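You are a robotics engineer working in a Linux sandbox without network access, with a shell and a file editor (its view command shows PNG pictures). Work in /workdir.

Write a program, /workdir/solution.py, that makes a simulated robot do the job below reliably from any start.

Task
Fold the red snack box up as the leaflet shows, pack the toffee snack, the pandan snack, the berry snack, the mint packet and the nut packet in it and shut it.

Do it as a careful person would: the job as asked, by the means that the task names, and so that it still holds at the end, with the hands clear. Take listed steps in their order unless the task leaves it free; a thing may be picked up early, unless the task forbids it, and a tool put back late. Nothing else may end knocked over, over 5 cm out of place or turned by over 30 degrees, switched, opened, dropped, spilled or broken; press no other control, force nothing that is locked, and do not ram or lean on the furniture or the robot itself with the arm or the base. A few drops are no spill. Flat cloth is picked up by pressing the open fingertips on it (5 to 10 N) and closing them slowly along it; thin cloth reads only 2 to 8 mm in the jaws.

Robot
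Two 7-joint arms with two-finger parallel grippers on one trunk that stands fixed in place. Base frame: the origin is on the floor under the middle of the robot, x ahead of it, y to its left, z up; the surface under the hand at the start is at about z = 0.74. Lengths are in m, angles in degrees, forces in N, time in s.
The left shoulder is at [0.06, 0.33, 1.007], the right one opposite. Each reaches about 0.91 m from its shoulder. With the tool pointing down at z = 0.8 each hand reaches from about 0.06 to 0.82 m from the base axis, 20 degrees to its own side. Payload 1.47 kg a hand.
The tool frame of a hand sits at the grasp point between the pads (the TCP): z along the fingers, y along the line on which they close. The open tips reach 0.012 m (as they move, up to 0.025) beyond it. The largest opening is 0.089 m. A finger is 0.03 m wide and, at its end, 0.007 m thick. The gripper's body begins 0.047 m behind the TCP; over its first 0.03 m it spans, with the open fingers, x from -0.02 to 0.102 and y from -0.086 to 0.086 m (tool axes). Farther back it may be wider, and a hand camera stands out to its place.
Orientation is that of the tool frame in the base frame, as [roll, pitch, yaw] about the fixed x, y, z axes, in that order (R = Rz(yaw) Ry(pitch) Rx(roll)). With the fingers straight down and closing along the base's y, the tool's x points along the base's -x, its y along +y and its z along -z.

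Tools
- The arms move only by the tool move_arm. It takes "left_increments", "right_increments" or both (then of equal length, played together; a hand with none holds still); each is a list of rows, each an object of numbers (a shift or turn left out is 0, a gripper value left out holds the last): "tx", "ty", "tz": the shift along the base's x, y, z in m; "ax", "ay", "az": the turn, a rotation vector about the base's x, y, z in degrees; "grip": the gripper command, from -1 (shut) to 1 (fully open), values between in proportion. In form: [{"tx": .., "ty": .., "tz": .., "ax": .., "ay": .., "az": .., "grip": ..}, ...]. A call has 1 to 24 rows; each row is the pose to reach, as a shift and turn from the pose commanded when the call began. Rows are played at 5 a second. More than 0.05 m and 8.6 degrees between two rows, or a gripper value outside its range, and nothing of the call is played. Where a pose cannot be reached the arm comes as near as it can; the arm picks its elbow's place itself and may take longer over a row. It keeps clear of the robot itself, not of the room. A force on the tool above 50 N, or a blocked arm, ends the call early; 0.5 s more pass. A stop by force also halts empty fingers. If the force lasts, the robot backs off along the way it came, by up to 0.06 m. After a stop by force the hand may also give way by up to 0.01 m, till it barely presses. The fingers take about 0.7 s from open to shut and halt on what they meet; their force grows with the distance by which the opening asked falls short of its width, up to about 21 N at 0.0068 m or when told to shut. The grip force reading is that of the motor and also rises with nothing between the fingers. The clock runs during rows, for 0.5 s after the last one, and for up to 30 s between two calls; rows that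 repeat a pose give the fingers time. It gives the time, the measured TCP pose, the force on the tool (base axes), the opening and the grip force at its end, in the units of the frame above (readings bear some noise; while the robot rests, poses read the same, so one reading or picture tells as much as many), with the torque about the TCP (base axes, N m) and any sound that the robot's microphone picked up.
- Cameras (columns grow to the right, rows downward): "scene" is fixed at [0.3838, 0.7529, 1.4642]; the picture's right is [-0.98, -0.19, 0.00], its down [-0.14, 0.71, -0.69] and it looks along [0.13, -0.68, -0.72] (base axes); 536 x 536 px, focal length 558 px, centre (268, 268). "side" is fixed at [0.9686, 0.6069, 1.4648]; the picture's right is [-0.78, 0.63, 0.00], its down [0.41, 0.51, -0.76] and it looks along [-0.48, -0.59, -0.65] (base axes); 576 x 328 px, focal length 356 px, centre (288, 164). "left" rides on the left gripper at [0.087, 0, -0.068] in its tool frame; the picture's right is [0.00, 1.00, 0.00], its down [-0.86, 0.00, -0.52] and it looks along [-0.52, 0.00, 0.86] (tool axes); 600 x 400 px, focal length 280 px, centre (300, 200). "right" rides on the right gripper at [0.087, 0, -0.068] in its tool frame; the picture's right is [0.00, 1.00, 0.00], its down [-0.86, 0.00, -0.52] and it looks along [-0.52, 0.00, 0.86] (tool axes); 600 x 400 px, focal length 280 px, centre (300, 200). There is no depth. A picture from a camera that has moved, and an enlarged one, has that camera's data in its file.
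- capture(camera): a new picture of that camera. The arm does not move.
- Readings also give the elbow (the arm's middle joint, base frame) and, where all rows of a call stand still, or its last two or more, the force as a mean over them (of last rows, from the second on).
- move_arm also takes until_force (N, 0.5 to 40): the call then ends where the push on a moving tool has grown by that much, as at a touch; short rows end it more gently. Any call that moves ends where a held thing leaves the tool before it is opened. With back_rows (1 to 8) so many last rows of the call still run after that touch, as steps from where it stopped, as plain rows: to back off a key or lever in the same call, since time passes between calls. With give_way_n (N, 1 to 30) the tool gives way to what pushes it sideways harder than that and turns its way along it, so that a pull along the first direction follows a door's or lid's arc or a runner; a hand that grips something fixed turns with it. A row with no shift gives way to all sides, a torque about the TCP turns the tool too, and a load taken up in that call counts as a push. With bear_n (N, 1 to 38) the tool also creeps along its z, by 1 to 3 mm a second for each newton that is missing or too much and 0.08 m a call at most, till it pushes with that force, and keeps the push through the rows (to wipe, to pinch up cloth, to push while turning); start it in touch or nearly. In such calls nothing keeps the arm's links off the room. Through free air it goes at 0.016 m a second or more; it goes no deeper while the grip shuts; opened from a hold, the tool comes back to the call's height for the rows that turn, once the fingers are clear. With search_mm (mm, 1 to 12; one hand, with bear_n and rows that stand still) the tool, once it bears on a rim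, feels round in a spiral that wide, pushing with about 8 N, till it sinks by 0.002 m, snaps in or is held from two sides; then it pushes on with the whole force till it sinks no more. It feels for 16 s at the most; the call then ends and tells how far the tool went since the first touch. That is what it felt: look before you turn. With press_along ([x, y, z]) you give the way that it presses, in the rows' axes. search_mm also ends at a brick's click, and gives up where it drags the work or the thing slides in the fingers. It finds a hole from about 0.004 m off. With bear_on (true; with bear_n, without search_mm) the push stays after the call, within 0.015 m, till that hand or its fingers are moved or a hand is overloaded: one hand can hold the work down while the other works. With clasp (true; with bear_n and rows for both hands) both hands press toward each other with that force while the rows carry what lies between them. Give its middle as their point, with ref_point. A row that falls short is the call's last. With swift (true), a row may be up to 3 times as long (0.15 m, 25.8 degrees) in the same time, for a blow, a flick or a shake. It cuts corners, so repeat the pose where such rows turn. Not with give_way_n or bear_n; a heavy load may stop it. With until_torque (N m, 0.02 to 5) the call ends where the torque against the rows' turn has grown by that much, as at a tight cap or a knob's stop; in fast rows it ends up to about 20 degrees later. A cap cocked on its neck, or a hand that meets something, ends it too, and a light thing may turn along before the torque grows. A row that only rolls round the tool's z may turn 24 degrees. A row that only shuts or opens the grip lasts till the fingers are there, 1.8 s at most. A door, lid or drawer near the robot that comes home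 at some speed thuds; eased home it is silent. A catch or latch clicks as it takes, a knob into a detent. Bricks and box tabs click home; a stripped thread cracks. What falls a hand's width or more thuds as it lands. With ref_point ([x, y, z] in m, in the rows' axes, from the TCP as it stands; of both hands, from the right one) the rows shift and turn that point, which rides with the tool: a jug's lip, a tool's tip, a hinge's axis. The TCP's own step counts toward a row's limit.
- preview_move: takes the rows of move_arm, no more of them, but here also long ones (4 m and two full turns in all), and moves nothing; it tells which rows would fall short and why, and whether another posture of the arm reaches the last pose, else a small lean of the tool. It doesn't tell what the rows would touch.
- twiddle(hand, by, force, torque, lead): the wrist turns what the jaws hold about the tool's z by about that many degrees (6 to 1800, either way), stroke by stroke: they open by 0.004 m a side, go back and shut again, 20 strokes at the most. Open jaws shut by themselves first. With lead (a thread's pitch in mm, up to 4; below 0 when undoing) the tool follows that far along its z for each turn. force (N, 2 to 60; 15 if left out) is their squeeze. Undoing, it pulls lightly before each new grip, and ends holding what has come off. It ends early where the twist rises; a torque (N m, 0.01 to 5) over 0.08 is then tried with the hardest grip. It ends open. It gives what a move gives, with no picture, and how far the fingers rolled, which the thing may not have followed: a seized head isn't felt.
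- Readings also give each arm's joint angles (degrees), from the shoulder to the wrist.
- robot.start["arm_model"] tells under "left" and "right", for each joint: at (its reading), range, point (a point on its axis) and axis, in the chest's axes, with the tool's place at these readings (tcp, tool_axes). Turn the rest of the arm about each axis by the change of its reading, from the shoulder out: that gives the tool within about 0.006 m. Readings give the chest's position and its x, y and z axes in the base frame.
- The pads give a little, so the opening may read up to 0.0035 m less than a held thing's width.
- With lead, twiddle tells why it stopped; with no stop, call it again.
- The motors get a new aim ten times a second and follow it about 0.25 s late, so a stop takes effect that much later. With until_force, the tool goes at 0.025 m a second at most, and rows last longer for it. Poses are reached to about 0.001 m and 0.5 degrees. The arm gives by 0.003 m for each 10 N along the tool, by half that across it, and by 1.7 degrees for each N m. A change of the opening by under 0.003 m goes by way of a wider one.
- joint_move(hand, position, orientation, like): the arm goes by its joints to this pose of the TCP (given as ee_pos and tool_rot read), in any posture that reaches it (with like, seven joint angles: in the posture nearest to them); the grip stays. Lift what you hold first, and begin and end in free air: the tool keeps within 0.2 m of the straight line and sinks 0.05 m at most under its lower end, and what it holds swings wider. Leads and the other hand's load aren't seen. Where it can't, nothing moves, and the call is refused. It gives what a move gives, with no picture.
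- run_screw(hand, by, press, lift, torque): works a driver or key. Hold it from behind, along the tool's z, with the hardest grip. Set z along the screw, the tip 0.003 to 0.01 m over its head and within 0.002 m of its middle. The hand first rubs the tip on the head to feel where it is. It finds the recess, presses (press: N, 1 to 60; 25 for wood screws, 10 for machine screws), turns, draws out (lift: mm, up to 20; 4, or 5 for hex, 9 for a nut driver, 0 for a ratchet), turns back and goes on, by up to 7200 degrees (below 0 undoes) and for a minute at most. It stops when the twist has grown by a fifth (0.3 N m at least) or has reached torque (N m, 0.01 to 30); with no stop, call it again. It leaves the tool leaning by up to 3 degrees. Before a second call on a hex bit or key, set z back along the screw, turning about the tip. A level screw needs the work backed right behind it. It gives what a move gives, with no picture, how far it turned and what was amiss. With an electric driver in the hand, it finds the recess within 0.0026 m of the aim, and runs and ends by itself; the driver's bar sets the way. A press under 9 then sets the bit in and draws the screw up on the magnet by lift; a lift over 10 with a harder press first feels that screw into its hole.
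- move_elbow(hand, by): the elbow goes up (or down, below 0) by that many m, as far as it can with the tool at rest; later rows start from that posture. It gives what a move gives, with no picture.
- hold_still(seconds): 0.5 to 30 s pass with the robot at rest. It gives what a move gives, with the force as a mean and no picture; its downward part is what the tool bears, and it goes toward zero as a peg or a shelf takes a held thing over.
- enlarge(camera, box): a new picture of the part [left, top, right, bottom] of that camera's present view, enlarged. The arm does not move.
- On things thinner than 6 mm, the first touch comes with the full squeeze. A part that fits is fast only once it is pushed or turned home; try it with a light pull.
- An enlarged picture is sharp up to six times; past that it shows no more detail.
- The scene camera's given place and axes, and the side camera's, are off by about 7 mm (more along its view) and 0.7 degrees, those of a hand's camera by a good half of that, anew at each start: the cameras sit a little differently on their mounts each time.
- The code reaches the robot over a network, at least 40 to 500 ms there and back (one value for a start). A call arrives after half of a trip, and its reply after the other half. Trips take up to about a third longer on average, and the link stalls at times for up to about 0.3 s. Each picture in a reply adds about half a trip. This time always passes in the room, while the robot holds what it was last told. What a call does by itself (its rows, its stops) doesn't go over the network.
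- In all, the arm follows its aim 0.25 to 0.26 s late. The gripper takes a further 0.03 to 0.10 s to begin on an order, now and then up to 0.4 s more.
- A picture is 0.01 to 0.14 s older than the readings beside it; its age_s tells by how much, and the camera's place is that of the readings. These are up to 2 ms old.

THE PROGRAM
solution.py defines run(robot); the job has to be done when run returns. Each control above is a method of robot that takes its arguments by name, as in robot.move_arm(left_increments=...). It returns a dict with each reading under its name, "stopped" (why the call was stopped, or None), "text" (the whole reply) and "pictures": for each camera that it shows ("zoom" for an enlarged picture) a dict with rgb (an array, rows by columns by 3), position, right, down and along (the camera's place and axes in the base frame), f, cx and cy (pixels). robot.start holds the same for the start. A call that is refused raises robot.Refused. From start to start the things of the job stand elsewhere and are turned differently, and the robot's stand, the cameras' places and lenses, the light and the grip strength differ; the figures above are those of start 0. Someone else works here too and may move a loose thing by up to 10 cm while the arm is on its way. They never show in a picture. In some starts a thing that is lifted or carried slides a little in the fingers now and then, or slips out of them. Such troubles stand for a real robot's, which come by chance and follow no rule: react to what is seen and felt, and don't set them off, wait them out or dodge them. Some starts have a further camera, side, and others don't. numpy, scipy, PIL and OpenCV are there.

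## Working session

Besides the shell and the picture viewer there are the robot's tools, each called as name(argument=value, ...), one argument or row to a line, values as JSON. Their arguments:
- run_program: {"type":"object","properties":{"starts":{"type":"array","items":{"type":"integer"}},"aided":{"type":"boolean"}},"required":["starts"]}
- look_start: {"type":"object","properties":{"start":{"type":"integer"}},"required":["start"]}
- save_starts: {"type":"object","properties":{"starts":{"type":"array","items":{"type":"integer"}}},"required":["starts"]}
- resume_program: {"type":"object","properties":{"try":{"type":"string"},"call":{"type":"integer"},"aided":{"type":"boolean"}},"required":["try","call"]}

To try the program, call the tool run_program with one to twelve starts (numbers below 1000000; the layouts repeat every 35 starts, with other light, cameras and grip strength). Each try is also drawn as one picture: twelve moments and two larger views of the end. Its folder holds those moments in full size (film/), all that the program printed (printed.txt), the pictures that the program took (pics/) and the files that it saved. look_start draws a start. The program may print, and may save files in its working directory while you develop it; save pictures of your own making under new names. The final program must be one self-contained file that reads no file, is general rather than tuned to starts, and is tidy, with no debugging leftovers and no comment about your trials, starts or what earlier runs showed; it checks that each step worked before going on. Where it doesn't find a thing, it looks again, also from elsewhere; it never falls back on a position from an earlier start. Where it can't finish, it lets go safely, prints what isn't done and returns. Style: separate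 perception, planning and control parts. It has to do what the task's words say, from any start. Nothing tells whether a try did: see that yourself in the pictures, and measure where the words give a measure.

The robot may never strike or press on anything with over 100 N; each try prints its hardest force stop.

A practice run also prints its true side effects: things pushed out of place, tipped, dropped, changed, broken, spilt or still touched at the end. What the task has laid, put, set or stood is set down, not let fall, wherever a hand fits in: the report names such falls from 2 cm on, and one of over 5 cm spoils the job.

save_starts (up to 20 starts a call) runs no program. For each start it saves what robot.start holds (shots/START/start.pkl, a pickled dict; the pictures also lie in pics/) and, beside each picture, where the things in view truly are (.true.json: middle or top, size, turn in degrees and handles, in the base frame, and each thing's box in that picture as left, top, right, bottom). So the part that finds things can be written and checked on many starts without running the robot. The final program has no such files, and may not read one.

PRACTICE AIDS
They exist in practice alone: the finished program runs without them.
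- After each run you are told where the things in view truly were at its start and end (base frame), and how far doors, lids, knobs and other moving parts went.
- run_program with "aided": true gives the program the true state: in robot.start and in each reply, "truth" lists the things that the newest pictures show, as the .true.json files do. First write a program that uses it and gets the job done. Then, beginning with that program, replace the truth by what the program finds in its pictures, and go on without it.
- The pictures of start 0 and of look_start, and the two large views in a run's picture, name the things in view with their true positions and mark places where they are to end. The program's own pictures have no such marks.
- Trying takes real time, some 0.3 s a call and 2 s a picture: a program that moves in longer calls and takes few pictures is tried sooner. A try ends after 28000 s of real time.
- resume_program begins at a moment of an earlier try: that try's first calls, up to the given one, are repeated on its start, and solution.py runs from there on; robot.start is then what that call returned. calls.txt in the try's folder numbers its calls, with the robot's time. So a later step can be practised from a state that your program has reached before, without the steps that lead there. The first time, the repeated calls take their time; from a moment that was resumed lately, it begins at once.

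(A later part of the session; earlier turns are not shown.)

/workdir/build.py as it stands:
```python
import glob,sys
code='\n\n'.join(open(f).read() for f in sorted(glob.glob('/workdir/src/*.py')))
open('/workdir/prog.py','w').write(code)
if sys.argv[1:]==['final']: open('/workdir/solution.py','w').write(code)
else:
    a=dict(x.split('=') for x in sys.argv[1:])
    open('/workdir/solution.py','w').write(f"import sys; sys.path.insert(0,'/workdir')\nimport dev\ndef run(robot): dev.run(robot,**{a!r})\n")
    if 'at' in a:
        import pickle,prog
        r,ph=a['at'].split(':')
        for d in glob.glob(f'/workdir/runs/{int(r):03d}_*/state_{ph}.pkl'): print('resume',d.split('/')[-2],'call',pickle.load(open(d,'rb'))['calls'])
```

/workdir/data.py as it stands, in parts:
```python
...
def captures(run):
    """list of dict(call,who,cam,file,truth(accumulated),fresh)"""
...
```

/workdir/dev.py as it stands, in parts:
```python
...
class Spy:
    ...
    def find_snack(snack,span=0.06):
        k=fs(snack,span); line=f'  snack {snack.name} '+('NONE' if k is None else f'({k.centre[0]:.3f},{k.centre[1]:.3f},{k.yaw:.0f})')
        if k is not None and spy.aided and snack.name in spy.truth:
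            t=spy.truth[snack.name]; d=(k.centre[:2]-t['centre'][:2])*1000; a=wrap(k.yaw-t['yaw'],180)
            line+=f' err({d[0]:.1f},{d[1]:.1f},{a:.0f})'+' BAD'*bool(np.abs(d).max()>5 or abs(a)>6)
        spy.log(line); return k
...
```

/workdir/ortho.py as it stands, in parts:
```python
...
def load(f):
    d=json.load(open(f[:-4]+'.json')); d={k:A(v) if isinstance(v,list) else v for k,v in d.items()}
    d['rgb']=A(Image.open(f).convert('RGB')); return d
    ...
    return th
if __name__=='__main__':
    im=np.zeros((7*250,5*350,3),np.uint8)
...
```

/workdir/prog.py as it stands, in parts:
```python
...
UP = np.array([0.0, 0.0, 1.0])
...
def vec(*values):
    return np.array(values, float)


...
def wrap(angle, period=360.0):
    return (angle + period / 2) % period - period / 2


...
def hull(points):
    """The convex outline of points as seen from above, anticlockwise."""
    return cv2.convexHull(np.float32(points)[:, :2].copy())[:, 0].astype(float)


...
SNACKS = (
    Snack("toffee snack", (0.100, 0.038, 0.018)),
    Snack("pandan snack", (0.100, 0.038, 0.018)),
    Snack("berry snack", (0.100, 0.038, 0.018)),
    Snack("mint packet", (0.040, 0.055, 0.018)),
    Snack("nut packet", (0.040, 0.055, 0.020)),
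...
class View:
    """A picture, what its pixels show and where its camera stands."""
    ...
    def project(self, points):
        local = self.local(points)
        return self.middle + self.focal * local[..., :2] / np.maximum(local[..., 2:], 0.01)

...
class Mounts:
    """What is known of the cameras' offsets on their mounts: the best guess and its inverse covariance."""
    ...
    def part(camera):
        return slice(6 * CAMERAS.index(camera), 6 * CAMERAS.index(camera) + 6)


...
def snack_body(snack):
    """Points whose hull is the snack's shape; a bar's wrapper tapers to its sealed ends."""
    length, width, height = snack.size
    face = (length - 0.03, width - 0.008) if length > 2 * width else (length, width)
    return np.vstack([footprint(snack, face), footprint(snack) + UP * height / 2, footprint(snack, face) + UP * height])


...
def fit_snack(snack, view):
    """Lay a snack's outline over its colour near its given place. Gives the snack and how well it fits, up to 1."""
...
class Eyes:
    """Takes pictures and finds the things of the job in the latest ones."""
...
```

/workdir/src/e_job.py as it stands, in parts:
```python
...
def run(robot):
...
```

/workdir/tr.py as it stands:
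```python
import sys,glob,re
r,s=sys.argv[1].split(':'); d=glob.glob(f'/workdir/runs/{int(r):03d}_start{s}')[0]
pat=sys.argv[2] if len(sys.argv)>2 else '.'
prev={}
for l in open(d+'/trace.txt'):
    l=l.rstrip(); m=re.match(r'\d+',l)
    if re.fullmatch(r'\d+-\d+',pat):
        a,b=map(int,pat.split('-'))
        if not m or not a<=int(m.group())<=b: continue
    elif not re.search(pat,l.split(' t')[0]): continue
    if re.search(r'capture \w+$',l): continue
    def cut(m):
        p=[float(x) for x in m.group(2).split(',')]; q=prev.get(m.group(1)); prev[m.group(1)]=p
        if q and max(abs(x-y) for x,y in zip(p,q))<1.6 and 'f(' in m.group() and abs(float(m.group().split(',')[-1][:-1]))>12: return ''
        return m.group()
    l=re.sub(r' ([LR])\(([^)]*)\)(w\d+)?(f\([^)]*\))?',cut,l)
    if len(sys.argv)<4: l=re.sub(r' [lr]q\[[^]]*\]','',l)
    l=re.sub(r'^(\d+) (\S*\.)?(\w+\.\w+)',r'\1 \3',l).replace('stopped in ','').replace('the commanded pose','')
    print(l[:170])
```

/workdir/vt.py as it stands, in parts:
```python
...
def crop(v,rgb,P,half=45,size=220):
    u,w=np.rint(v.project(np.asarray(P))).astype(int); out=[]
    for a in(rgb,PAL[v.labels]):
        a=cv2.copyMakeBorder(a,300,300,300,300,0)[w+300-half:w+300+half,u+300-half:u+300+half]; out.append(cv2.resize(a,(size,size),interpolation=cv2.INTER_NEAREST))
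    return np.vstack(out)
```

run_program(
  starts=[6,8,10,12,21,24],
  aided=true,
)

```text
start 6: the program ran to its end; ended at 804 s after 431 calls; force stops 1, the hardest at 50 N; side effects: none; picture: runs/061_start6/film.png
truly, at the start (base frame, m): red snack box middle [0.475, -0.057, 0.741], turned 14.0 degrees; toffee snack middle [0.458, -0.338, 0.749], turned -69.0 degrees; red snack box inside top [0.475, -0.055, 0.743], turned 14.0 degrees; pandan snack middle [0.631, -0.32, 0.749], turned -80.0 degrees; berry snack middle [0.493, -0.47, 0.749], turned 82.0 degrees; mint packet middle [0.569, 0.313, 0.749], turned 96.0 degrees; nut packet middle [0.376, 0.323, 0.75], turned 110.0 degrees; red snack box lid middle [0.424, 0.148, 0.741], turned to 0.0 degrees (shut 90.0, open 0.0); red snack box back wall middle [0.449, 0.048, 0.741], turned to -0.0 degrees (shut 90.0, open 0.0); red snack box right lid wing middle [0.527, 0.177, 0.741], turned to 0.0 degrees (shut 90.0, open 0.0); red snack box right back ear middle [0.564, 0.076, 0.741], turned to 0.0 degrees (shut 90.0, open 0.0); red snack box left lid wing middle [0.319, 0.125, 0.741], turned to 0.0 degrees (shut 90.0, open 0.0); red snack box lid flap middle [0.4, 0.243, 0.741], turned to 0.0 degrees (shut 90.0, open 0.0); red snack box left back ear middle [0.335, 0.019, 0.741], turned to 0.0 degrees (shut 90.0, open 0.0); red snack box inner wall middle [0.516, -0.219, 0.741], turned to -0.0 degrees (shut 90.0, open 0.0); red snack box left front ear middle [0.387, -0.19, 0.741], turned to -0.0 degrees (shut 90.0, open 0.0)
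truly, at the end (base frame, m): red snack box middle [0.426, -0.146, 0.741], turned 1.0 degrees; toffee snack middle [0.463, -0.136, 0.752], turned 91.0 degrees; red snack box inside top [0.426, -0.144, 0.743], turned 1.0 degrees; pandan snack middle [0.392, -0.137, 0.752], turned 92.0 degrees; berry snack middle [0.462, -0.132, 0.77], turned -87.0 degrees; mint packet middle [0.395, -0.162, 0.77], turned 91.0 degrees; red snack box wall top middle [0.428, -0.224, 0.795], turned to 80.6 degrees (shut 90.0, open 0.0); red snack box lid middle [0.426, -0.141, 0.791], turned to 92.5 degrees (shut 90.0, open 0.0); red snack box inner wall middle [0.428, -0.221, 0.77], turned to 98.6 degrees (shut 90.0, open 0.0); red snack box front wall middle [0.428, -0.228, 0.768], turned to 89.5 degrees (shut 90.0, open 0.0); red snack box lid flap middle [0.428, -0.217, 0.766], turned to 87.7 degrees (shut 90.0, open 0.0); red snack box right front ear middle [0.49, -0.223, 0.768], turned to 89.6 degrees (shut 90.0, open 0.0); red snack box left front ear middle [0.366, -0.226, 0.768], turned to 89.6 degrees (shut 90.0, open 0.0); red snack box left lid wing middle [0.34, -0.145, 0.771], turned to 93.6 degrees (shut 90.0, open 0.0); red snack box right side middle [0.518, -0.144, 0.768], turned to 89.5 degrees (shut 90.0, open 0.0); red snack box left side middle [0.334, -0.148, 0.768], turned to 89.5 degrees (shut 90.0, open 0.0)
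truly, parts that move: red snack box lid turns from 90 (shut) to 0 (open) degrees: 0 at the start, -0.1 to 92.5 on the way, 92.5 at the end; red snack box back wall turns from 90 (shut) to 0 (open) degrees: -0 at the start, -0.1 to 90.5 on the way, 90 at the end; red snack box right lid wing turns from 90 (shut) to 0 (open) degrees: 0 at the start, 0 to 166.8 on the way, 97.1 at the end; red snack box right back ear turns from 90 (shut) to 0 (open) degrees: 0 at the start, -35.6 to 145 on the way, 84.4 at the end; red snack box left lid wing turns from 90 (shut) to 0 (open) degrees: 0 at the start, 0 to 160.5 on the way, 93.6 at the end; red snack box lid flap turns from 90 (shut) to 0 (open) degrees: 0 at the start, 0 to 125.3 on the way, 87.7 at the end; red snack box left back ear turns from 90 (shut) to 0 (open) degrees: 0 at the start, -27.9 to 147.1 on the way, 84.4 at the end; red snack box inner wall turns from 90 (shut) to 0 (open) degrees: -0 at the start, -0 to 123.8 on the way, 98.6 at the end

start 8: the program ran to its end; ended at 786 s after 456 calls; force stops 0; side effects: none; picture: runs/061_start8/film.png
truly, at the start (base frame, m): red snack box middle [0.608, -0.101, 0.741], turned 5.0 degrees; toffee snack middle [0.522, -0.314, 0.749], turned 103.0 degrees; red snack box inside top [0.608, -0.1, 0.743], turned 5.0 degrees; pandan snack middle [0.765, -0.356, 0.749], turned -98.0 degrees; berry snack middle [0.641, -0.389, 0.749], turned 149.0 degrees; mint packet middle [0.746, 0.432, 0.749], turned -143.0 degrees; nut packet middle [0.706, 0.267, 0.75], turned -153.0 degrees; red snack box left lid wing middle [0.484, 0.104, 0.741], turned to 0.0 degrees (shut 90.0, open 0.0); red snack box left back ear middle [0.482,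 -0.003, 0.741], turned to 0.0 degrees (shut 90.0, open 0.0); red snack box lid middle [0.591, 0.109, 0.741], turned to 0.0 degrees (shut 90.0, open 0.0); red snack box back wall middle [0.599, 0.007, 0.741], turned to -0.0 degrees (shut 90.0, open 0.0); red snack box lid flap middle [0.583, 0.208, 0.741], turned to 0.0 degrees (shut 90.0, open 0.0); red snack box left side middle [0.49, -0.111, 0.741], turned to 0.0 degrees (shut 90.0, open 0.0); red snack box right lid wing middle [0.698, 0.121, 0.741], turned to 0.0 degrees (shut 90.0, open 0.0); red snack box right back ear middle [0.717, 0.015, 0.741], turned to 0.0 degrees (shut 90.0, open 0.0); red snack box left front ear middle [0.499, -0.218, 0.741], turned to -0.0 degrees (shut 90.0, open 0.0)
truly, at the end (base frame, m): red snack box middle [0.584, -0.113, 0.741], turned 2.0 degrees; toffee snack middle [0.62, -0.101, 0.752], turned -88.0 degrees; red snack box inside top [0.584, -0.111, 0.743], turned 2.0 degrees; pandan snack middle [0.55, -0.106, 0.752], turned -88.0 degrees; berry snack middle [0.62, -0.102, 0.77], turned -87.0 degrees; mint packet middle [0.553, -0.125, 0.77], turned 93.0 degrees; nut packet middle [0.551, -0.078, 0.771], turned 90.0 degrees; red snack box wall top middle [0.587, -0.191, 0.795], turned to 79.5 degrees (shut 90.0, open 0.0); red snack box lid middle [0.584, -0.106, 0.794], turned to 92.7 degrees (shut 90.0, open 0.0); red snack box left front ear middle [0.525, -0.194, 0.768], turned to 89.6 degrees (shut 90.0, open 0.0); red snack box lid flap middle [0.587, -0.183, 0.772], turned to 87.1 degrees (shut 90.0, open 0.0); red snack box inner wall middle [0.587, -0.188, 0.77], turned to 99.6 degrees (shut 90.0, open 0.0); red snack box front wall middle [0.587, -0.195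, 0.768], turned to 89.6 degrees (shut 90.0, open 0.0); red snack box left lid wing middle [0.498, -0.112, 0.774], turned to 91.8 degrees (shut 90.0, open 0.0); red snack box left side middle [0.492, -0.116, 0.768], turned to 89.7 degrees (shut 90.0, open 0.0); red snack box right front ear middle [0.649, -0.189, 0.768], turned to 89.6 degrees (shut 90.0, open 0.0)
truly, parts that move: red snack box left lid wing turns from 90 (shut) to 0 (open) degrees: 0 at the start, 0 to 158.6 on the way, 91.8 at the end; red snack box left back ear turns from 90 (shut) to 0 (open) degrees: 0 at the start, -28 to 147.4 on the way, 89.5 at the end; red snack box lid turns from 90 (shut) to 0 (open) degrees: 0 at the start, -0.6 to 92.7 on the way, 92.7 at the end; red snack box back wall turns from 90 (shut) to 0 (open) degrees: -0 at the start, -0.1 to 90.1 on the way, 87.7 at the end; red snack box lid flap turns from 90 (shut) to 0 (open) degrees: 0 at the start, 0 to 131.1 on the way, 87.1 at the end; red snack box left side turns from 90 (shut) to 0 (open) degrees: 0 at the start, 0 to 146.9 on the way, 89.7 at the end; red snack box right lid wing turns from 90 (shut) to 0 (open) degrees: 0 at the start, 0 to 166.8 on the way, 96.7 at the end; red snack box right back ear turns from 90 (shut) to 0 (open) degrees: 0 at the start, -27.9 to 144.9 on the way, 89.5 at the end

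start 10: the program ran to its end; ended at 682 s after 417 calls; force stops 0; side effects: none; picture: runs/061_start10/film.png
truly, at the start (base frame, m): red snack box middle [0.556, 0.188, 0.741], turned 176.0 degrees; toffee snack middle [0.657, -0.401, 0.749], turned -41.0 degrees; red snack box inside top [0.556, 0.187, 0.743], turned 176.0 degrees; pandan snack middle [0.765, -0.232, 0.749], turned -178.0 degrees; berry snack middle [0.56, -0.247, 0.749], turned -145.0 degrees; mint packet middle [0.581, 0.447, 0.749], turned 30.0 degrees; nut packet middle [0.489, 0.46, 0.75], turned 53.0 degrees; red snack box lid flap middle [0.535, -0.12, 0.741], turned to 0.0 degrees (shut 90.0, open 0.0); red snack box right lid wing middle [0.434, -0.018, 0.741], turned to 0.0 degrees (shut 90.0, open 0.0); red snack box lid middle [0.542, -0.022, 0.741], turned to 0.0 degrees (shut 90.0, open 0.0); red snack box right side middle [0.438, 0.197, 0.741], turned to 0.0 degrees (shut 90.0, open 0.0); red snack box right front ear middle [0.446, 0.304, 0.741], turned to -0.0 degrees (shut 90.0, open 0.0); red snack box right back ear middle [0.431, 0.089, 0.741], turned to 0.0 degrees (shut 90.0, open 0.0); red snack box left lid wing middle [0.649, -0.033, 0.741], turned to 0.0 degrees (shut 90.0, open 0.0); red snack box back wall middle [0.549, 0.08, 0.741], turned to -0.0 degrees (shut 90.0, open 0.0); red snack box front wall middle [0.563, 0.297, 0.741], turned to -0.0 degrees (shut 90.0, open 0.0)
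truly, at the end (base frame, m): red snack box middle [0.481, 0.164, 0.741], turned 179.0 degrees; toffee snack middle [0.516, 0.152, 0.752], turned 89.0 degrees; red snack box inside top [0.481, 0.162, 0.743], turned 179.0 degrees; pandan snack middle [0.448, 0.154, 0.752], turned -92.0 degrees; berry snack middle [0.516, 0.155, 0.77], turned -92.0 degrees; mint packet middle [0.448, 0.176, 0.77], turned -91.0 degrees; nut packet middle [0.448, 0.125, 0.771], turned -90.0 degrees; red snack box wall top middle [0.483, 0.243, 0.795], turned to 78.3 degrees (shut 90.0, open 0.0); red snack box lid middle [0.481, 0.157, 0.795], turned to 92.1 degrees (shut 90.0, open 0.0); red snack box lid flap middle [0.483, 0.234, 0.773], turned to 87.6 degrees (shut 90.0, open 0.0); red snack box inner wall middle [0.483, 0.239, 0.77], turned to 100.7 degrees (shut 90.0, open 0.0); red snack box front wall middle [0.483, 0.246, 0.768], turned to 89.6 degrees (shut 90.0, open 0.0); red snack box left front ear middle [0.545, 0.241, 0.768], turned to 89.6 degrees (shut 90.0, open 0.0); red snack box right front ear middle [0.42, 0.244, 0.768], turned to 89.6 degrees (shut 90.0, open 0.0); red snack box left lid wing middle [0.565, 0.159, 0.775], turned to 97.0 degrees (shut 90.0, open 0.0); red snack box right lid wing middle [0.395, 0.162, 0.774], turned to 93.1 degrees (shut 90.0, open 0.0)
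truly, parts that move: red snack box lid flap turns from 90 (shut) to 0 (open) degrees: 0 at the start, 0 to 130.2 on the way, 87.6 at the end; red snack box right lid wing turns from 90 (shut) to 0 (open) degrees: 0 at the start, 0 to 160.3 on the way, 93.1 at the end; red snack box lid turns from 90 (shut) to 0 (open) degrees: 0 at the start, -0.1 to 92.9 on the way, 92.1 at the end; red snack box right side turns from 90 (shut) to 0 (open) degrees: 0 at the start, 0 to 146.9 on the way, 89.6 at the end; red snack box right front ear turns from 90 (shut) to 0 (open) degrees: -0 at the start, -27.9 to 139.6 on the way, 89.6 at the end; red snack box right back ear turns from 90 (shut) to 0 (open) degrees: 0 at the start, -27.9 to 145 on the way, 84.2 at the end; red snack box left lid wing turns from 90 (shut) to 0 (open) degrees: 0 at the start, 0 to 167.1 on the way, 97 at the end; red snack box back wall turns from 90 (shut) to 0 (open) degrees: -0 at the start, -0.2 to 90.3 on the way, 87.6 at the end

start 12: the program ran to its end; ended at 1036 s after 525 calls; force stops 1, the hardest at 50 N; side effects: none; picture: runs/061_start12/film.png
truly, at the start (base frame, m): red snack box middle [0.658, -0.124, 0.741], turned 8.0 degrees; toffee snack middle [0.691, -0.422, 0.749], turned -176.0 degrees; red snack box inside top [0.658, -0.122, 0.743], turned 8.0 degrees; pandan snack middle [0.874, -0.281, 0.749], turned 142.0 degrees; berry snack middle [0.582, -0.4, 0.749], turned 60.0 degrees; mint packet middle [0.575, 0.357, 0.749], turned 13.0 degrees; nut packet middle [0.678, 0.355, 0.75], turned -14.0 degrees; red snack box left front ear middle [0.556, -0.246, 0.741], turned to -0.0 degrees (shut 90.0, open 0.0); red snack box left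 side middle [0.541, -0.139, 0.741], turned to 0.0 degrees (shut 90.0, open 0.0); red snack box left lid wing middle [0.524, 0.075, 0.741], turned to 0.0 degrees (shut 90.0, open 0.0); red snack box wall top middle [0.677, -0.261, 0.741], turned to -0.0 degrees (shut 90.0, open 0.0); red snack box front wall middle [0.673, -0.231, 0.741], turned to -0.0 degrees (shut 90.0, open 0.0); red snack box inner wall middle [0.681, -0.29, 0.741], turned to -0.0 degrees (shut 90.0, open 0.0); red snack box left back ear middle [0.527, -0.033, 0.741], turned to 0.0 degrees (shut 90.0, open 0.0); red snack box lid flap middle [0.618, 0.183, 0.741], turned to 0.0 degrees (shut 90.0, open 0.0); red snack box lid middle [0.631, 0.086, 0.741], turned to 0.0 degrees (shut 90.0, open 0.0)
truly, at the end (base frame, m): red snack box middle [0.633, -0.158, 0.741], turned 2.0 degrees; toffee snack middle [0.668, -0.146, 0.752], turned -88.0 degrees; red snack box inside top [0.633, -0.157, 0.743], turned 2.0 degrees; pandan snack middle [0.6, -0.149, 0.752], turned -88.0 degrees; berry snack middle [0.667, -0.146, 0.77], turned 91.0 degrees; mint packet middle [0.6, -0.175, 0.77], turned -88.0 degrees; nut packet middle [0.6, -0.123, 0.771], turned -88.0 degrees; red snack box wall top middle [0.635, -0.237, 0.795], turned to 81.5 degrees (shut 90.0, open 0.0); red snack box left front ear middle [0.573, -0.239, 0.768], turned to 89.6 degrees (shut 90.0, open 0.0); red snack box lid middle [0.633, -0.151, 0.794], turned to 93.0 degrees (shut 90.0, open 0.0); red snack box lid flap middle [0.635, -0.229, 0.771], turned to 86.8 degrees (shut 90.0, open 0.0); red snack box inner wall middle [0.635, -0.233, 0.769], turned to 97.6 degrees (shut 90.0, open 0.0); red snack box front wall middle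 [0.635, -0.24, 0.768], turned to 89.5 degrees (shut 90.0, open 0.0); red snack box left lid wing middle [0.547, -0.157, 0.773], turned to 93.2 degrees (shut 90.0, open 0.0); red snack box left side middle [0.541, -0.161, 0.768], turned to 89.6 degrees (shut 90.0, open 0.0); red snack box right front ear middle [0.697, -0.235, 0.768], turned to 89.6 degrees (shut 90.0, open 0.0)
truly, parts that move: red snack box left front ear turns from 90 (shut) to 0 (open) degrees: -0 at the start, -30.4 to 141.2 on the way, 89.6 at the end; red snack box left side turns from 90 (shut) to 0 (open) degrees: 0 at the start, 0 to 147.4 on the way, 89.6 at the end; red snack box left lid wing turns from 90 (shut) to 0 (open) degrees: 0 at the start, 0 to 160 on the way, 93.2 at the end; red snack box wall top turns from 90 (shut) to 0 (open) degrees: -0 at the start, -0 to 82.3 on the way, 81.5 at the end; red snack box front wall turns from 90 (shut) to 0 (open) degrees: -0 at the start, -0 to 92.6 on the way, 89.5 at the end; red snack box inner wall turns from 90 (shut) to 0 (open) degrees: -0 at the start, -1.6 to 124.3 on the way, 97.6 at the end; red snack box left back ear turns from 90 (shut) to 0 (open) degrees: 0 at the start, -30.3 to 152.1 on the way, 89.5 at the end; red snack box lid flap turns from 90 (shut) to 0 (open) degrees: 0 at the start, 0 to 131.6 on the way, 86.8 at the end

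start 21: the program ran to its end; ended at 1442 s after 714 calls; force stops 0; side effects: none; picture: runs/061_start21/film.png
truly, at the start (base frame, m): red snack box middle [0.509, -0.02, 0.741], turned -170.0 degrees; toffee snack middle [0.484, -0.521, 0.749], turned -2.0 degrees; red snack box inside top [0.51, -0.022, 0.743], turned -170.0 degrees; pandan snack middle [0.404, -0.38, 0.749], turned -72.0 degrees; berry snack middle [0.666, -0.418, 0.749], turned 89.0 degrees; mint packet middle [0.385, 0.302, 0.749], turned -107.0 degrees; nut packet middle [0.517, 0.329, 0.75], turned 52.0 degrees; red snack box right front ear middle [0.374, 0.064, 0.741], turned to -0.0 degrees (shut 90.0, open 0.0); red snack box right lid wing middle [0.443, -0.251, 0.741], turned to 0.0 degrees (shut 90.0, open 0.0); red snack box wall top middle [0.484, 0.115, 0.741], turned to -0.0 degrees (shut 90.0, open 0.0); red snack box inner wall middle [0.479, 0.144, 0.741], turned to -0.0 degrees (shut 90.0, open 0.0); red snack box right back ear middle [0.413, -0.148, 0.741], turned to 0.0 degrees (shut 90.0, open 0.0); red snack box front wall middle [0.49, 0.086, 0.741], turned to -0.0 degrees (shut 90.0, open 0.0); red snack box right side middle [0.393, -0.042, 0.741], turned to 0.0 degrees (shut 90.0, open 0.0); red snack box lid middle [0.548, -0.228, 0.741], turned to 0.0 degrees (shut 90.0, open 0.0); red snack box back wall middle [0.529, -0.127, 0.741], turned to -0.0 degrees (shut 90.0, open 0.0)
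truly, at the end (base frame, m): red snack box middle [0.425, 0.009, 0.741], turned -178.0 degrees; toffee snack middle [0.46, -0.001, 0.752], turned 92.0 degrees; red snack box inside top [0.425, 0.007, 0.743], turned -178.0 degrees; pandan snack middle [0.393, -0.002, 0.752], turned 92.0 degrees; berry snack middle [0.461, 0.001, 0.77], turned -88.0 degrees; mint packet middle [0.394, 0.021, 0.77], turned 92.0 degrees; nut packet middle [0.394, -0.026, 0.771], turned -88.0 degrees; red snack box wall top middle [0.422, 0.087, 0.795], turned to 80.4 degrees (shut 90.0, open 0.0); red snack box lid middle [0.425, 0.002, 0.791], turned to 94.0 degrees (shut 90.0, open 0.0); red snack box inner wall middle [0.422, 0.083, 0.77], turned to 98.7 degrees (shut 90.0, open 0.0); red snack box front wall middle [0.422, 0.09, 0.768], turned to 89.5 degrees (shut 90.0, open 0.0); red snack box lid flap middle [0.422, 0.079, 0.766], turned to 85.9 degrees (shut 90.0, open 0.0); red snack box right front ear middle [0.36, 0.085, 0.768], turned to 89.6 degrees (shut 90.0, open 0.0); red snack box left front ear middle [0.484, 0.089, 0.768], turned to 89.6 degrees (shut 90.0, open 0.0); red snack box left lid wing middle [0.509, 0.007, 0.771], turned to 97.1 degrees (shut 90.0, open 0.0); red snack box right lid wing middle [0.339, 0.002, 0.771], turned to 93.7 degrees (shut 90.0, open 0.0)
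truly, parts that move: red snack box right front ear turns from 90 (shut) to 0 (open) degrees: -0 at the start, -44.8 to 140.2 on the way, 89.6 at the end; red snack box right lid wing turns from 90 (shut) to 0 (open) degrees: 0 at the start, 0 to 160.2 on the way, 93.7 at the end; red snack box wall top turns from 90 (shut) to 0 (open) degrees: -0 at the start, -0 to 82 on the way, 80.4 at the end; red snack box inner wall turns from 90 (shut) to 0 (open) degrees: -0 at the start, -0 to 123.8 on the way, 98.7 at the end; red snack box right back ear turns from 90 (shut) to 0 (open) degrees: 0 at the start, -44.7 to 145.4 on the way, 84.4 at the end; red snack box front wall turns from 90 (shut) to 0 (open) degrees: -0 at the start, -0 to 92.6 on the way, 89.5 at the end; red snack box right side turns from 90 (shut) to 0 (open) degrees: 0 at the start, 0 to 151 on the way, 89.6 at the end; red snack box lid turns from 90 (shut) to 0 (open) degrees: 0 at the start, -0.2 to 94 on the way, 94 at the end

start 24: the program ran to its end; ended at 762 s after 441 calls; force stops 1, the hardest at 50 N; side effects: none; picture: runs/061_start24/film.png
truly, at the start (base frame, m): red snack box middle [0.566, -0.125, 0.741], turned 5.0 degrees; toffee snack middle [0.737, -0.333, 0.749], turned -175.0 degrees; red snack box inside top [0.565, -0.123, 0.743], turned 5.0 degrees; pandan snack middle [0.581, -0.398, 0.749], turned -171.0 degrees; berry snack middle [0.569, -0.512, 0.749], turned -113.0 degrees; mint packet middle [0.53, 0.376, 0.749], turned 59.0 degrees; nut packet middle [0.616, 0.335, 0.75], turned -140.0 degrees; red snack box left lid wing middle [0.441, 0.08, 0.741], turned to 0.0 degrees (shut 90.0, open 0.0); red snack box inner wall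 middle [0.58, -0.292, 0.741], turned to -0.0 degrees (shut 90.0, open 0.0); red snack box wall top middle [0.577, -0.263, 0.741], turned to -0.0 degrees (shut 90.0, open 0.0); red snack box lid flap middle [0.54, 0.184, 0.741], turned to 0.0 degrees (shut 90.0, open 0.0); red snack box lid middle [0.548, 0.086, 0.741], turned to 0.0 degrees (shut 90.0, open 0.0); red snack box front wall middle [0.575, -0.233, 0.741], turned to -0.0 degrees (shut 90.0, open 0.0); red snack box left front ear middle [0.457, -0.242, 0.741], turned to -0.0 degrees (shut 90.0, open 0.0); red snack box left back ear middle [0.439, -0.028, 0.741], turned to 0.0 degrees (shut 90.0, open 0.0); red snack box back wall middle [0.557, -0.017, 0.741], turned to -0.0 degrees (shut 90.0, open 0.0)
truly, at the end (base frame, m): red snack box middle [0.534, -0.15, 0.741], turned 0.0 degrees; toffee snack middle [0.569, -0.14, 0.752], turned -90.0 degrees; pandan snack middle [0.501, -0.141, 0.752], turned -90.0 degrees; berry snack middle [0.568, -0.14, 0.77], turned -90.0 degrees; nut packet middle [0.5, -0.113, 0.771], turned 90.0 degrees; red snack box wall top middle [0.534, -0.229, 0.795], turned to 76.9 degrees (shut 90.0, open 0.0); red snack box left front ear middle [0.472, -0.229, 0.768], turned to 89.6 degrees (shut 90.0, open 0.0); red snack box lid middle [0.534, -0.143, 0.795], turned to 92.1 degrees (shut 90.0, open 0.0); red snack box lid flap middle [0.534, -0.22, 0.773], turned to 87.6 degrees (shut 90.0, open 0.0); red snack box inner wall middle [0.534, -0.225, 0.77], turned to 102.1 degrees (shut 90.0, open 0.0); red snack box front wall middle [0.534, -0.232, 0.768], turned to 89.6 degrees (shut 90.0, open 0.0); red snack box left lid wing middle [0.448, -0.147, 0.774], turned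 to 93.0 degrees (shut 90.0, open 0.0); red snack box left side middle [0.442, -0.15, 0.768], turned to 89.5 degrees (shut 90.0, open 0.0); red snack box right front ear middle [0.596, -0.229, 0.768], turned to 89.6 degrees (shut 90.0, open 0.0); red snack box left back ear middle [0.472, -0.072, 0.768], turned to 89.5 degrees (shut 90.0, open 0.0); red snack box back wall middle [0.534, -0.067, 0.768], turned to 87.6 degrees (shut 90.0, open 0.0)
truly, parts that move: red snack box left lid wing turns from 90 (shut) to 0 (open) degrees: 0 at the start, 0 to 160.4 on the way, 93 at the end; red snack box inner wall turns from 90 (shut) to 0 (open) degrees: -0 at the start, -0 to 124.2 on the way, 102.1 at the end; red snack box wall top turns from 90 (shut) to 0 (open) degrees: -0 at the start, -0 to 81.7 on the way, 76.9 at the end; red snack box lid flap turns from 90 (shut) to 0 (open) degrees: 0 at the start, 0 to 129.7 on the way, 87.6 at the end; red snack box lid turns from 90 (shut) to 0 (open) degrees: 0 at the start, -0.2 to 92.1 on the way, 92.1 at the end; red snack box front wall turns from 90 (shut) to 0 (open) degrees: -0 at the start, -0 to 92.5 on the way, 89.6 at the end; red snack box left front ear turns from 90 (shut) to 0 (open) degrees: -0 at the start, -40 to 143.2 on the way, 89.6 at the end; red snack box left back ear turns from 90 (shut) to 0 (open) degrees: 0 at the start, -39.9 to 146.1 on the way, 89.5 at the end
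```

```bash
cd /workdir && python build.py final && cp solution.py old/final_061.py && mkdir -p old/src_061 && cp src/*.py old/src_061/ && cat > sm.py <<'EOF'
import sys,glob,re
n=sys.argv[1] if len(sys.argv)>1 else sorted(glob.glob('/workdir/runs/*_start*'))[-1].split('/')[-1][:3]
for d in sorted(glob.glob(f'/workdir/runs/{int(n):03d}_*')):
    L=open(d+'/trace.txt').read().splitlines(); out=[]; call=0; ph=[]; last=0
    for i,l in enumerate(L):
        m=re.match(r'\d+',l)
        if m: call=int(m.group())
        if l.startswith('=='): ph.append(f"{l.split()[1]}{call-last}"); last=call
        elif 'SETBACK' in l or 'PRINT' in l or 'BAD' in l or 'NONE' in l or ('STOP' in l and 'held thing' not in l) or 'out of reach' in l or ('heard' in l and 'click' not in l):
            out.append(f'   {call} '+re.sub(r'^\d+ ','',re.sub(r' [LR]\([^)]*\)(w\d+)?| (left|right)q\[[^]]*\]','',l)).strip()[:190])
    print('#',d.split('/')[-1],' '.join(ph)); print('\n'.join(out[:25])) if out else 0
    q=[l.split()[0] for l in L if re.search(r'(left|right)q\[',l)]
    if q: print('  posture flags at calls',q[0],'..',q[-1],len(q))
EOF
python sm.py 61
```

```text
# 061_start10 survey13 layout30 nside21 fside24 fears23 bears23 front64 back21 nwing23 fwing29 flap25 stand10 p016 p116 p214 p315 p414 shut36 tidy0
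   369 snack nut packet (0.489,0.459,45) err(-0.1,-0.7,-8) BAD
# 061_start12 survey13 layout29 nside68 fside24 fears23 bears37 front94 back23 nwing22 fwing25 flap27 stand10 p015 p119 p216 p318 p415 shut37 tidy10
   66 box 329/77 0.2s at(0.575,-0.132,2.2) err(-0.3,0.6,0.2) near side=-44/84 BAD
   89 box 335/72 0.1s at(0.576,-0.132,2.4) err(-0.5,0.6,0.4) near side=-48/87 BAD
   163 box 45/45 44/46 0.2s NONE
   163 PRINT Setback: the box is not where it was.
   228 PRINT Setback: the finger has lost the inner wall.
   268 succeeds.lock_front._call t526f(-0.8,1.2,1.5)f(-0.4,-0.5,3.4) STOP stopped in row 3 (left hand): the force on the tool passed its limit at 50 N (th box[0.575, -0.135, 0.741]2/0 T=32 ls=84
   426 put_in_tray.set_down._call t856 STOP stopped in row 16 (right hand): the force on the tool changed by as much as was
   515 box 367/42 203/234 236/157 251/115 0.6s at(0.578,-0.160,1.8) err(-0.8,0.4,-0.2) lid=88/93 BAD
# 061_start21 survey15 layout46 nside21 fside26 fears23 bears25 front49 back20 nwing22 fwing28 flap24 stand10 p015 p114 p216 p315 p4308 shut37 tidy0
   0 box 188/233 421/5 0.3s at(0.505,-0.018,10.4) err(-3.1,-2.8,0.4) BAD
   205 box 384/65 0.1s at(0.425,0.004,1.8) err(1.7,-0.7,-0.2) front wall=84/90 BAD
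   371 snack nut packet (0.521,0.327,165) err(4.4,-2.1,-67) BAD
   377 snack nut packet (0.521,0.328,167) err(3.8,-0.9,-65) BAD
   383 snack nut packet (0.521,0.328,166) err(4.1,-1.3,-66) BAD
   389 snack nut packet (0.521,0.327,165) err(4.5,-2.0,-67) BAD
   395 snack nut packet (0.521,0.328,166) err(3.6,-0.5,-66) BAD
   401 snack nut packet (0.521,0.327,164) err(4.2,-1.7,-68) BAD
   407 snack nut packet (0.521,0.327,165) err(4.2,-1.7,-67) BAD
   413 snack nut packet (0.522,0.327,169) err(4.7,-1.5,-63) BAD
   417 PRINT Setback: the nut packet cannot be grasped.
   427 snack nut packet (0.521,0.326,159) err(4.4,-3.1,-73) BAD
   433 snack nut packet (0.521,0.329,169) err(4.0,-0.5,-63) BAD
   439 snack nut packet (0.522,0.328,165) err(4.6,-1.3,-67) BAD
   445 snack nut packet (0.521,0.328,163) err(3.9,-0.9,-69) BAD
   451 snack nut packet (0.522,0.327,161) err(5.5,-2.4,-71) BAD
   457 snack nut packet (0.523,0.327,161) err(5.7,-2.0,-71) BAD
   463 snack nut packet (0.521,0.328,165) err(3.6,-1.4,-67) BAD
   469 snack nut packet (0.522,0.328,167) err(5.1,-1.0,-65) BAD
   473 PRINT Setback: the nut packet cannot be grasped.
   485 snack nut packet (0.522,0.328,166) err(4.5,-1.2,-66) BAD
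   491 snack nut packet (0.521,0.327,165) err(3.9,-1.7,-67) BAD
   497 snack nut packet (0.523,0.326,162) err(5.6,-2.7,-70) BAD
   503 snack nut packet (0.522,0.327,164) err(5.3,-1.9,-68) BAD
   509 snack nut packet (0.521,0.327,167) err(4.4,-1.6,-65) BAD
# 061_start24 survey15 layout13 nside42 fside27 fears27 bears25 front51 back23 nwing27 fwing28 flap25 stand10 p015 p114 p214 p316 p421 shut38 tidy10
   49 box 331/71 0.2s at(0.470,-0.120,0.4) err(-0.7,0.9,0.4) near side=-45/84 BAD
   180 succeeds.lock_front._call t326f(-0.7,1.2,2.7) rq[149,-19,-128,134,-25,35,128] STOP stopped in row 3 (left hand): the force on the tool passed its limit at 50 N (th box[0.473, -0.133, 0.741]0
   375 snack nut packet NONE
   393 snack nut packet (0.438,-0.103,92) err(-1.6,8.4,2) BAD
# 061_start6 survey13 layout36 nside21 fside25 fears25 bears25 front65 back20 nwing22 fwing26 flap25 stand10 p022 p116 p216 p315 p414 shut35 tidy0
   177 succeeds.lock_front._call t334f(-0.2,0.0,2.3) STOP stopped in row 3 (left hand): the force on the tool passed its limit at 50 N (th box[0.424, -0.123, 0.741]1/0 I=104 rs=85
   210 box 413/46 0.3s at(0.424,-0.128,1.4) err(0.8,0.8,0.4) front wall=84/90 BAD
   319 snack toffee snack NONE
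   332 put_in_tray.set_down._call t638 STOP stopped in row 16 (right hand): the force on the tool changed by as much as was
   379 put_in_tray.set_down._call t722 STOP stopped in row 13 (left hand): the force on the tool changed by as much as was a
   387 snack nut packet (0.369,0.322,111) err(-6.9,-1.4,1) BAD
# 061_start8 survey11 layout27 nside45 fside25 fears25 bears25 front51 back20 nwing24 fwing28 flap27 stand10 p017 p116 p214 p318 p422 shut39 tidy12
   59 box 327/81 0.2s at(0.529,-0.104,1.4) err(0.3,1.1,0.4) near side=-45/84 BAD
   386 snack nut packet NONE
   405 snack nut packet (0.502,-0.072,93) err(0.8,6.3,3) BAD
```

```bash
cd /workdir && ls runs/061_start21/pics | sed -n '78,90p' | tr '\n' ' '; sed -n '365,380p' runs/061_start21/calls.txt | cut -c1-100; cat data.py sheet.py
```

```text
156_right.png 157_scene.json 157_scene.png 164_right.json 164_right.png 165_scene.json 165_scene.png 182_left.json 182_left.png 183_right.json 183_right.png 184_scene.json 184_scene.png 365 794.0 s move_arm
366 797.7 s move_arm
367 799.0 s move_arm
368 800.4 s move_arm
369 800.9 s capture
370 806.5 s move_arm
371 806.9 s capture
372 810.0 s move_arm
373 812.1 s move_arm
374 812.6 s capture
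375 814.5 s move_arm
376 817.7 s move_arm
377 818.1 s capture
378 821.2 s move_arm
379 823.4 s move_arm
380 823.9 s capture
import glob,json,re,pickle,numpy as np
from ortho import load,truth as truth0
def captures(run):
    """list of dict(call,who,cam,file,truth(accumulated),fresh)"""
    d=glob.glob(f'/workdir/runs/{int(run.split(":")[0]):03d}_start{run.split(":")[1]}')[0]
    T=truth0(int(run.split(':')[1])%35); out=[]
    files=[f for f in sorted(glob.glob(d+'/pics/*.png'),key=lambda f:int(f.split('/')[-1].split('_')[0])) if not f.split('/')[-1].startswith('000')]
    lines={int(l.split()[0]):l for l in open(d+'/trace.txt') if l[0].isdigit()}
    ph={}; cur=[]
    for l in open(d+'/trace.txt'):
        if l[0].isdigit(): cur.append(int(l.split()[0]))
        elif l.startswith('=='): ph.update({c:l.split()[1] for c in cur}); cur=[]
    for f,l in zip(files,open(d+'/truth.jsonl')):
        c,t=json.loads(l); fresh={x['name'].replace('red snack box ',''):x for x in t or []}; T={**T,**fresh}
        out.append(dict(call=c,who=lines[c].split()[1],phase=ph.get(c,'?'),cam=f.split('_')[-1][:-4],file=f,truth=T,fresh=fresh))
    return out
import sys,glob
import os
if os.path.exists("/workdir/pics/a.jpg"): os.remove("/workdir/pics/a.jpg")
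from PIL import Image,ImageDraw
# sheet.py cols scale files...
cols=int(sys.argv[1]); sc=float(sys.argv[2]); fs=sys.argv[3:]
ims=[Image.open(f).convert('RGB') for f in fs]
ims=[i.resize((int(i.width*sc),int(i.height*sc)),Image.LANCZOS) for i in ims]
w=max(i.width for i in ims); h=max(i.height for i in ims)
im=Image.new('RGB',(w*cols,h*((len(ims)+cols-1)//cols)))
for k,(i,f) in enumerate(zip(ims,fs)):
    ImageDraw.Draw(i).text((3,3),f.split('/')[-1][:-4],fill='yellow'); im.paste(i,((k%cols)*w,(k//cols)*h))
im.save('/workdir/pics/a.jpg',quality=90); print(im.size)
```

```bash
cd /workdir && python build.py && cat >> vt.py <<'EOF'
def eyes_of(run,phase='survey'):
    import glob
    d=glob.glob(f'/workdir/runs/{int(run.split(":")[0]):03d}_start{run.split(":")[1]}')[0]
    st=pickle.load(open(d+f'/state_{phase}.pkl','rb')); e=Eyes.__new__(Eyes); e.__dict__.update(st['eyes']); e.table_views=[]
    caps={c['call']:c for c in data.captures(run)}
    def see(*calls):
        P=[load(caps[c]['file']) for c in calls]; e.views=[View(caps[c]['cam'],p,e.wood[caps[c]['cam']],e.mounts.offsets[Mounts.part(caps[c]['cam'])]) for c,p in zip(calls,P)]; return [p['rgb'] for p in P]
    return e,see,caps,st
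def true_snack(c,name):
    t=c['truth'][name]; return replace([k for k in SNACKS if k.name==name][0],centre=vec(*t['centre'][:2],t['foot_top_z'][0]),yaw=t['yaw'])
def outline(im,v,k,col):
    cv2.polylines(im,[np.rint(hull(v.project(snack_body(k)))*16).astype(np.int32)],True,col,1,cv2.LINE_AA,shift=4)
EOF
cat > t.py <<'EOF'
from vt import *
rows=[]
for run,calls in(('61:21',(369,371)),('61:10',(369,)),('61:24',(393,)),('61:6',(387,))):
    e,see,caps,st=eyes_of(run)
    for c in calls:
        rgb=see(c)[0].copy(); t=true_snack(caps[c],'nut packet'); k=e.find_snack(t,.15); v=e.views[0]
        outline(rgb,v,t,(0,255,0)); outline(rgb,v,k,(0,0,255)); rows.append(crop(v,rgb,t.centre+UP*.01,110,260)); print(run,c,fit_snack(t,v)[1])
Image.fromarray(np.hstack(rows)).save('pics/a.jpg',quality=92)
EOF
python t.py
```

```text
Traceback (most recent call last):
  File "/workdir/t.py", line 7, in <module>
    outline(rgb,v,t,(0,255,0)); outline(rgb,v,k,(0,0,255)); rows.append(crop(v,rgb,t.centre+UP*.01,110,260)); print(run,c,fit_snack(t,v)[1])
                                ~~~~~~~^^^^^^^^^^^^^^^^^^^
  File "/workdir/vt.py", line 61, in outline
    cv2.polylines(im,[np.rint(hull(v.project(snack_body(k)))*16).astype(np.int32)],True,col,1,cv2.LINE_AA,shift=4)
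                                             ~~~~~~~~~~^^^
  File "/workdir/prog.py", line 590, in snack_body
    length, width, height = snack.size
                            ^^^^^^^^^^
AttributeError: 'NoneType' object has no attribute 'size'
```

View /workdir/pics/a.jpg

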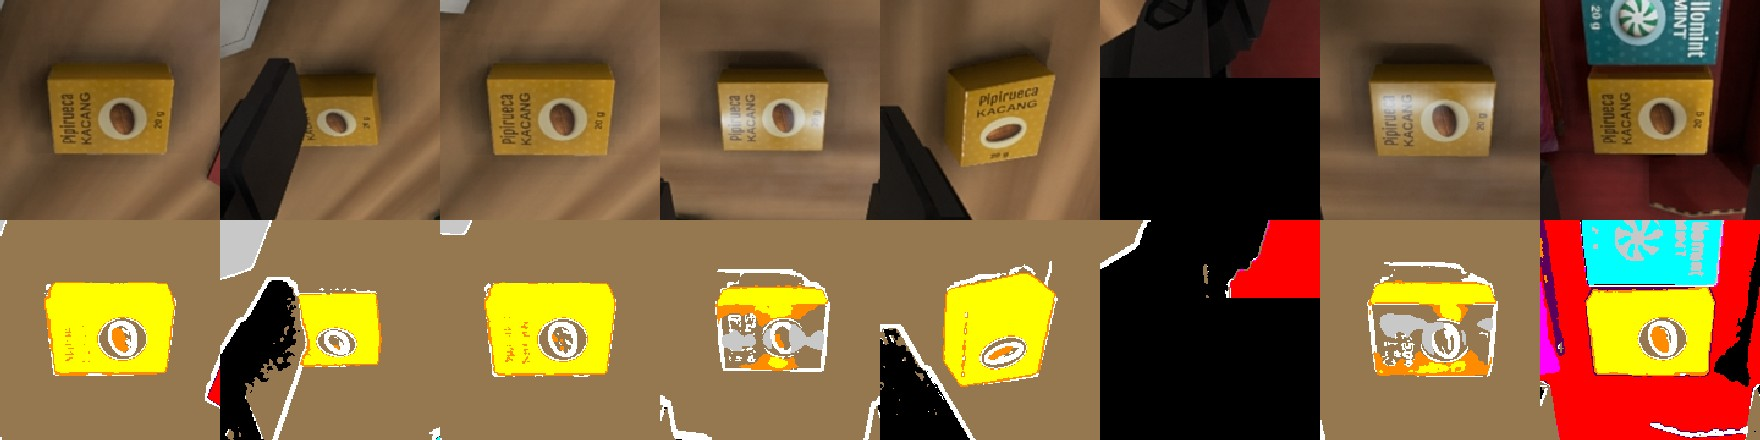

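```bash
cd /workdir && rm pics/a.jpg; cat > t.py <<'EOF'
from vt import *
rows=[]
for run,calls in(('61:21',(369,371)),('61:10',(369,)),('61:24',(375,393,)),('61:8',(386,)),('61:6',(387,))):
    e,see,caps,st=eyes_of(run)
    for c in calls:
        rgb=see(c)[0].copy(); t=true_snack(caps[c],'nut packet'); k=e.find_snack(t,.15); v=e.views[0]
        outline(rgb,v,t,(0,255,0)); k and outline(rgb,v,k,(0,0,255)); rows.append(crop(v,rgb,t.centre+UP*.01,110,250)); print(run,c,fit_snack(t,v)[1],k and k.yaw,t.yaw)
Image.fromarray(np.hstack(rows)).save('pics/a.jpg',quality=92)
EOF
python t.py
```

```text
61:21 369 0.10493251 None 52.0
61:21 371 0.5680642 165 52.0
61:10 369 0.4821179 53 53.0
61:24 375 0.37721854 None -140.0
61:24 393 0.58703744 95 90.0
61:8 386 -0.0047569987 None -153.0
61:6 387 0.41899294 110 110.0
```

View /workdir/pics/a.jpg

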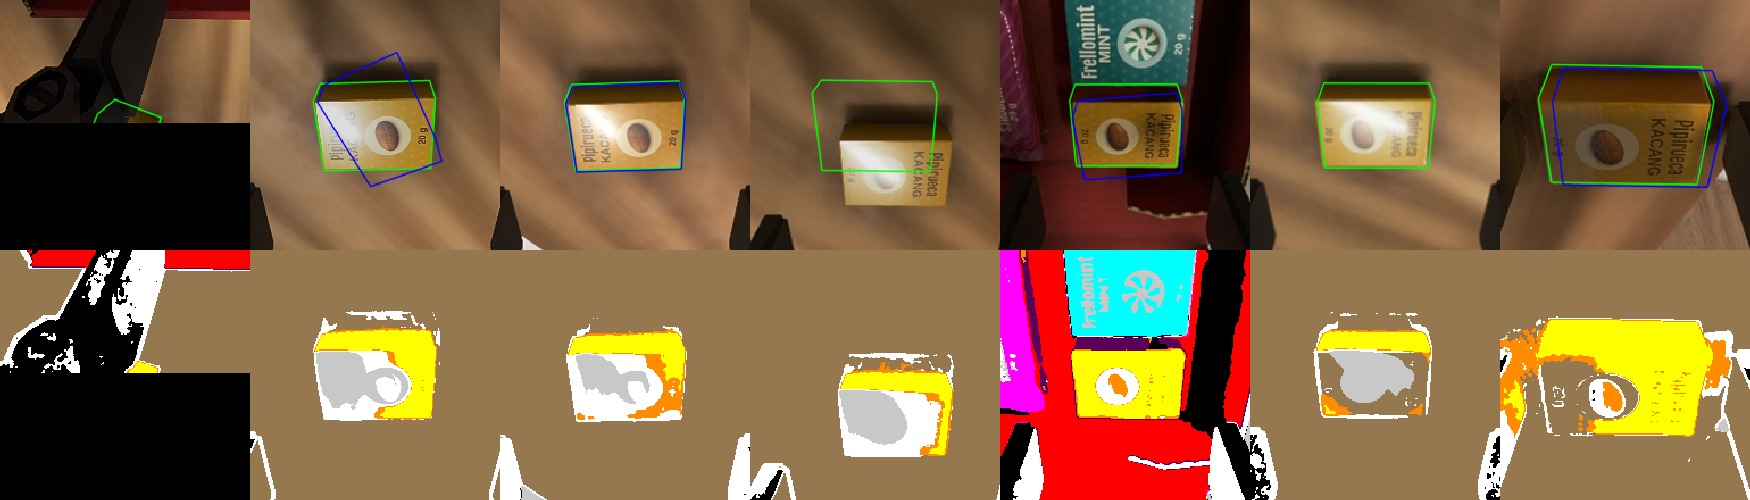

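```bash
cd /workdir && cat > ev_snack.py <<'EOF'
from vt import *
import glob,re,os
def dataset(runs):
    out=[]
    for d in sorted(x for r in runs for x in glob.glob(f'runs/{r:03d}_*')):
        run=f"{int(d.split('/')[1][:3])}:{d.split('start')[1]}"; e,see,caps,st=eyes_of(run); L=open(d+'/trace.txt').read().splitlines(); n=0
        for i,l in enumerate(L):
            m=re.match(r'  snack (\w+ \w+)',l)
            if m:
                c=int(L[i-1].split()[0]); name=m.group(1)
                if name in caps[c]['fresh'] and not(run=='61:21' and c>380 and c<660 and c%5): out.append((run,e,see,caps[c],name))
    return out
if __name__=='__main__':
    E=[];t0=time.time(); bad=[]; rng=np.random.default_rng(0)
    for run,e,see,c,name in dataset([int(x) for x in sys.argv[1:]]):
        rgb=see(c['call'])[0].copy(); t=true_snack(c,name); k=e.find_snack(replace(t,centre=t.centre+vec(*rng.normal(0,.005,2),0)),.15); v=e.views[0]
        if k is None: print(run,c['call'],name,'NONE',fit_snack(t,v)[1]); outline(rgb,v,t,(0,255,0)); bad.append(crop(v,rgb,t.centre+UP*.01,130,250)); continue
        d=np.linalg.norm((k.centre-t.centre)[:2])*1000; a=abs(wrap(k.yaw-t.yaw,180)); q=fit_snack(k,v)[1]; E.append((d,a,q))
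        if d>4.5 or a>5: print(run,c['call'],name,f'{d:.1f} {a:.0f} q{q:.2f}'); outline(rgb,v,t,(0,255,0)); outline(rgb,v,k,(0,0,255)); bad.append(crop(v,rgb,t.centre+UP*.01,130,250))
    E=np.array(E); print(len(E),'pos/yaw/q percentiles 5,50,95,100'); print(np.percentile(E,[5,50,95,100],axis=0).T.round(2),f'{(time.time()-t0)/len(E):.2f}s')
    if os.path.exists('pics/a.jpg'): os.remove('pics/a.jpg')
    if bad: Image.fromarray(np.hstack(bad[:7])).save('pics/a.jpg',quality=92)
EOF
python ev_snack.py 61; python tr.py 61:24 370-378; grep -n "nut" runs/061_start24/trace.txt | head
```

```text
61:10 369 nut packet 0.7 8 q0.49
61:21 371 nut packet 2.6 65 q0.57
61:21 377 nut packet 5.0 69 q0.62
61:21 395 nut packet 3.7 64 q0.62
61:21 445 nut packet 4.1 66 q0.62
61:21 485 nut packet 4.5 65 q0.61
61:21 515 nut packet 5.5 69 q0.62
61:21 565 nut packet 4.0 63 q0.59
61:21 615 nut packet 3.8 65 q0.60
61:24 372 mint packet 5.0 6 q0.68
61:24 375 nut packet 23.0 10 q0.46
61:24 393 nut packet 7.4 5 q0.59
61:6 19 toffee snack NONE 0.29916376
61:6 319 toffee snack NONE 0.27677846
61:8 383 mint packet 5.8 0 q0.69
61:8 386 nut packet NONE -0.0047569987
61:8 391 nut packet 2.2 12 q0.42
61:8 405 nut packet 5.3 2 q0.66
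127 pos/yaw/q percentiles 5,50,95,100
[[ 0.31  1.37  4.83 23.04]
 [ 0.    0.   63.7  69.  ]
 [ 0.46  0.73  0.82  0.85]] 0.09s
370 stay._call t652 L(-32,-12,27.3)w65
371 glide._call t654 L(-31,-12,89.1)w65
372 _look_for.look capture left mint[0.44, -0.159, 0.77]-90/0
373 glide._call t659 L(145,487,126.9)w77
374 glide._call t660 L(144,486,69.0)w77f(0.3,1.4,0.6)
375 _look_for.look capture left nut[0.627, 0.36, 0.75]-140/0
376 seek_snack.look capture left nut[0.637, 0.385, 0.75]-140/0
20:  edge 0.42 0.418 {'mint packet': ([0.529, 0.377], 59), 'berry snack': ([0.571, -0.511], 69), 'nut packet': ([0.617, 0.337], 41), 'pandan snack': ([0.58, -0.398], 9), 'toffee snack': ([0.738, -0.332], 5)}
433:375 pick._look_for.look capture left nut[0.627, 0.36, 0.75]-140/0
434:  snack nut packet NONE
435:376 pick.seek_snack.look capture left nut[0.637, 0.385, 0.75]-140/0
440:  snack nut packet (0.638,0.385,45) err(1.1,-0.0,5)
444:  snack nut packet (0.637,0.385,41) err(0.4,-0.0,1)
448:387 put_in_tray.glance.look capture left nut[0.44, -0.11, 0.833]86/0
455:393 lies_at._look_for.look capture left nut[0.44, -0.111, 0.771]90/0
456:  snack nut packet (0.438,-0.103,92) err(-1.6,8.4,2) BAD
506:439 inspect.look_from.look capture left toffee[0.569, -0.14, 0.752]-90/0 pandan[0.501, -0.141, 0.752]-90/0 berry[0.568, -0.14, 0.77]-90/0 nut[0.5, -0.113, 0.771]90/0
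```

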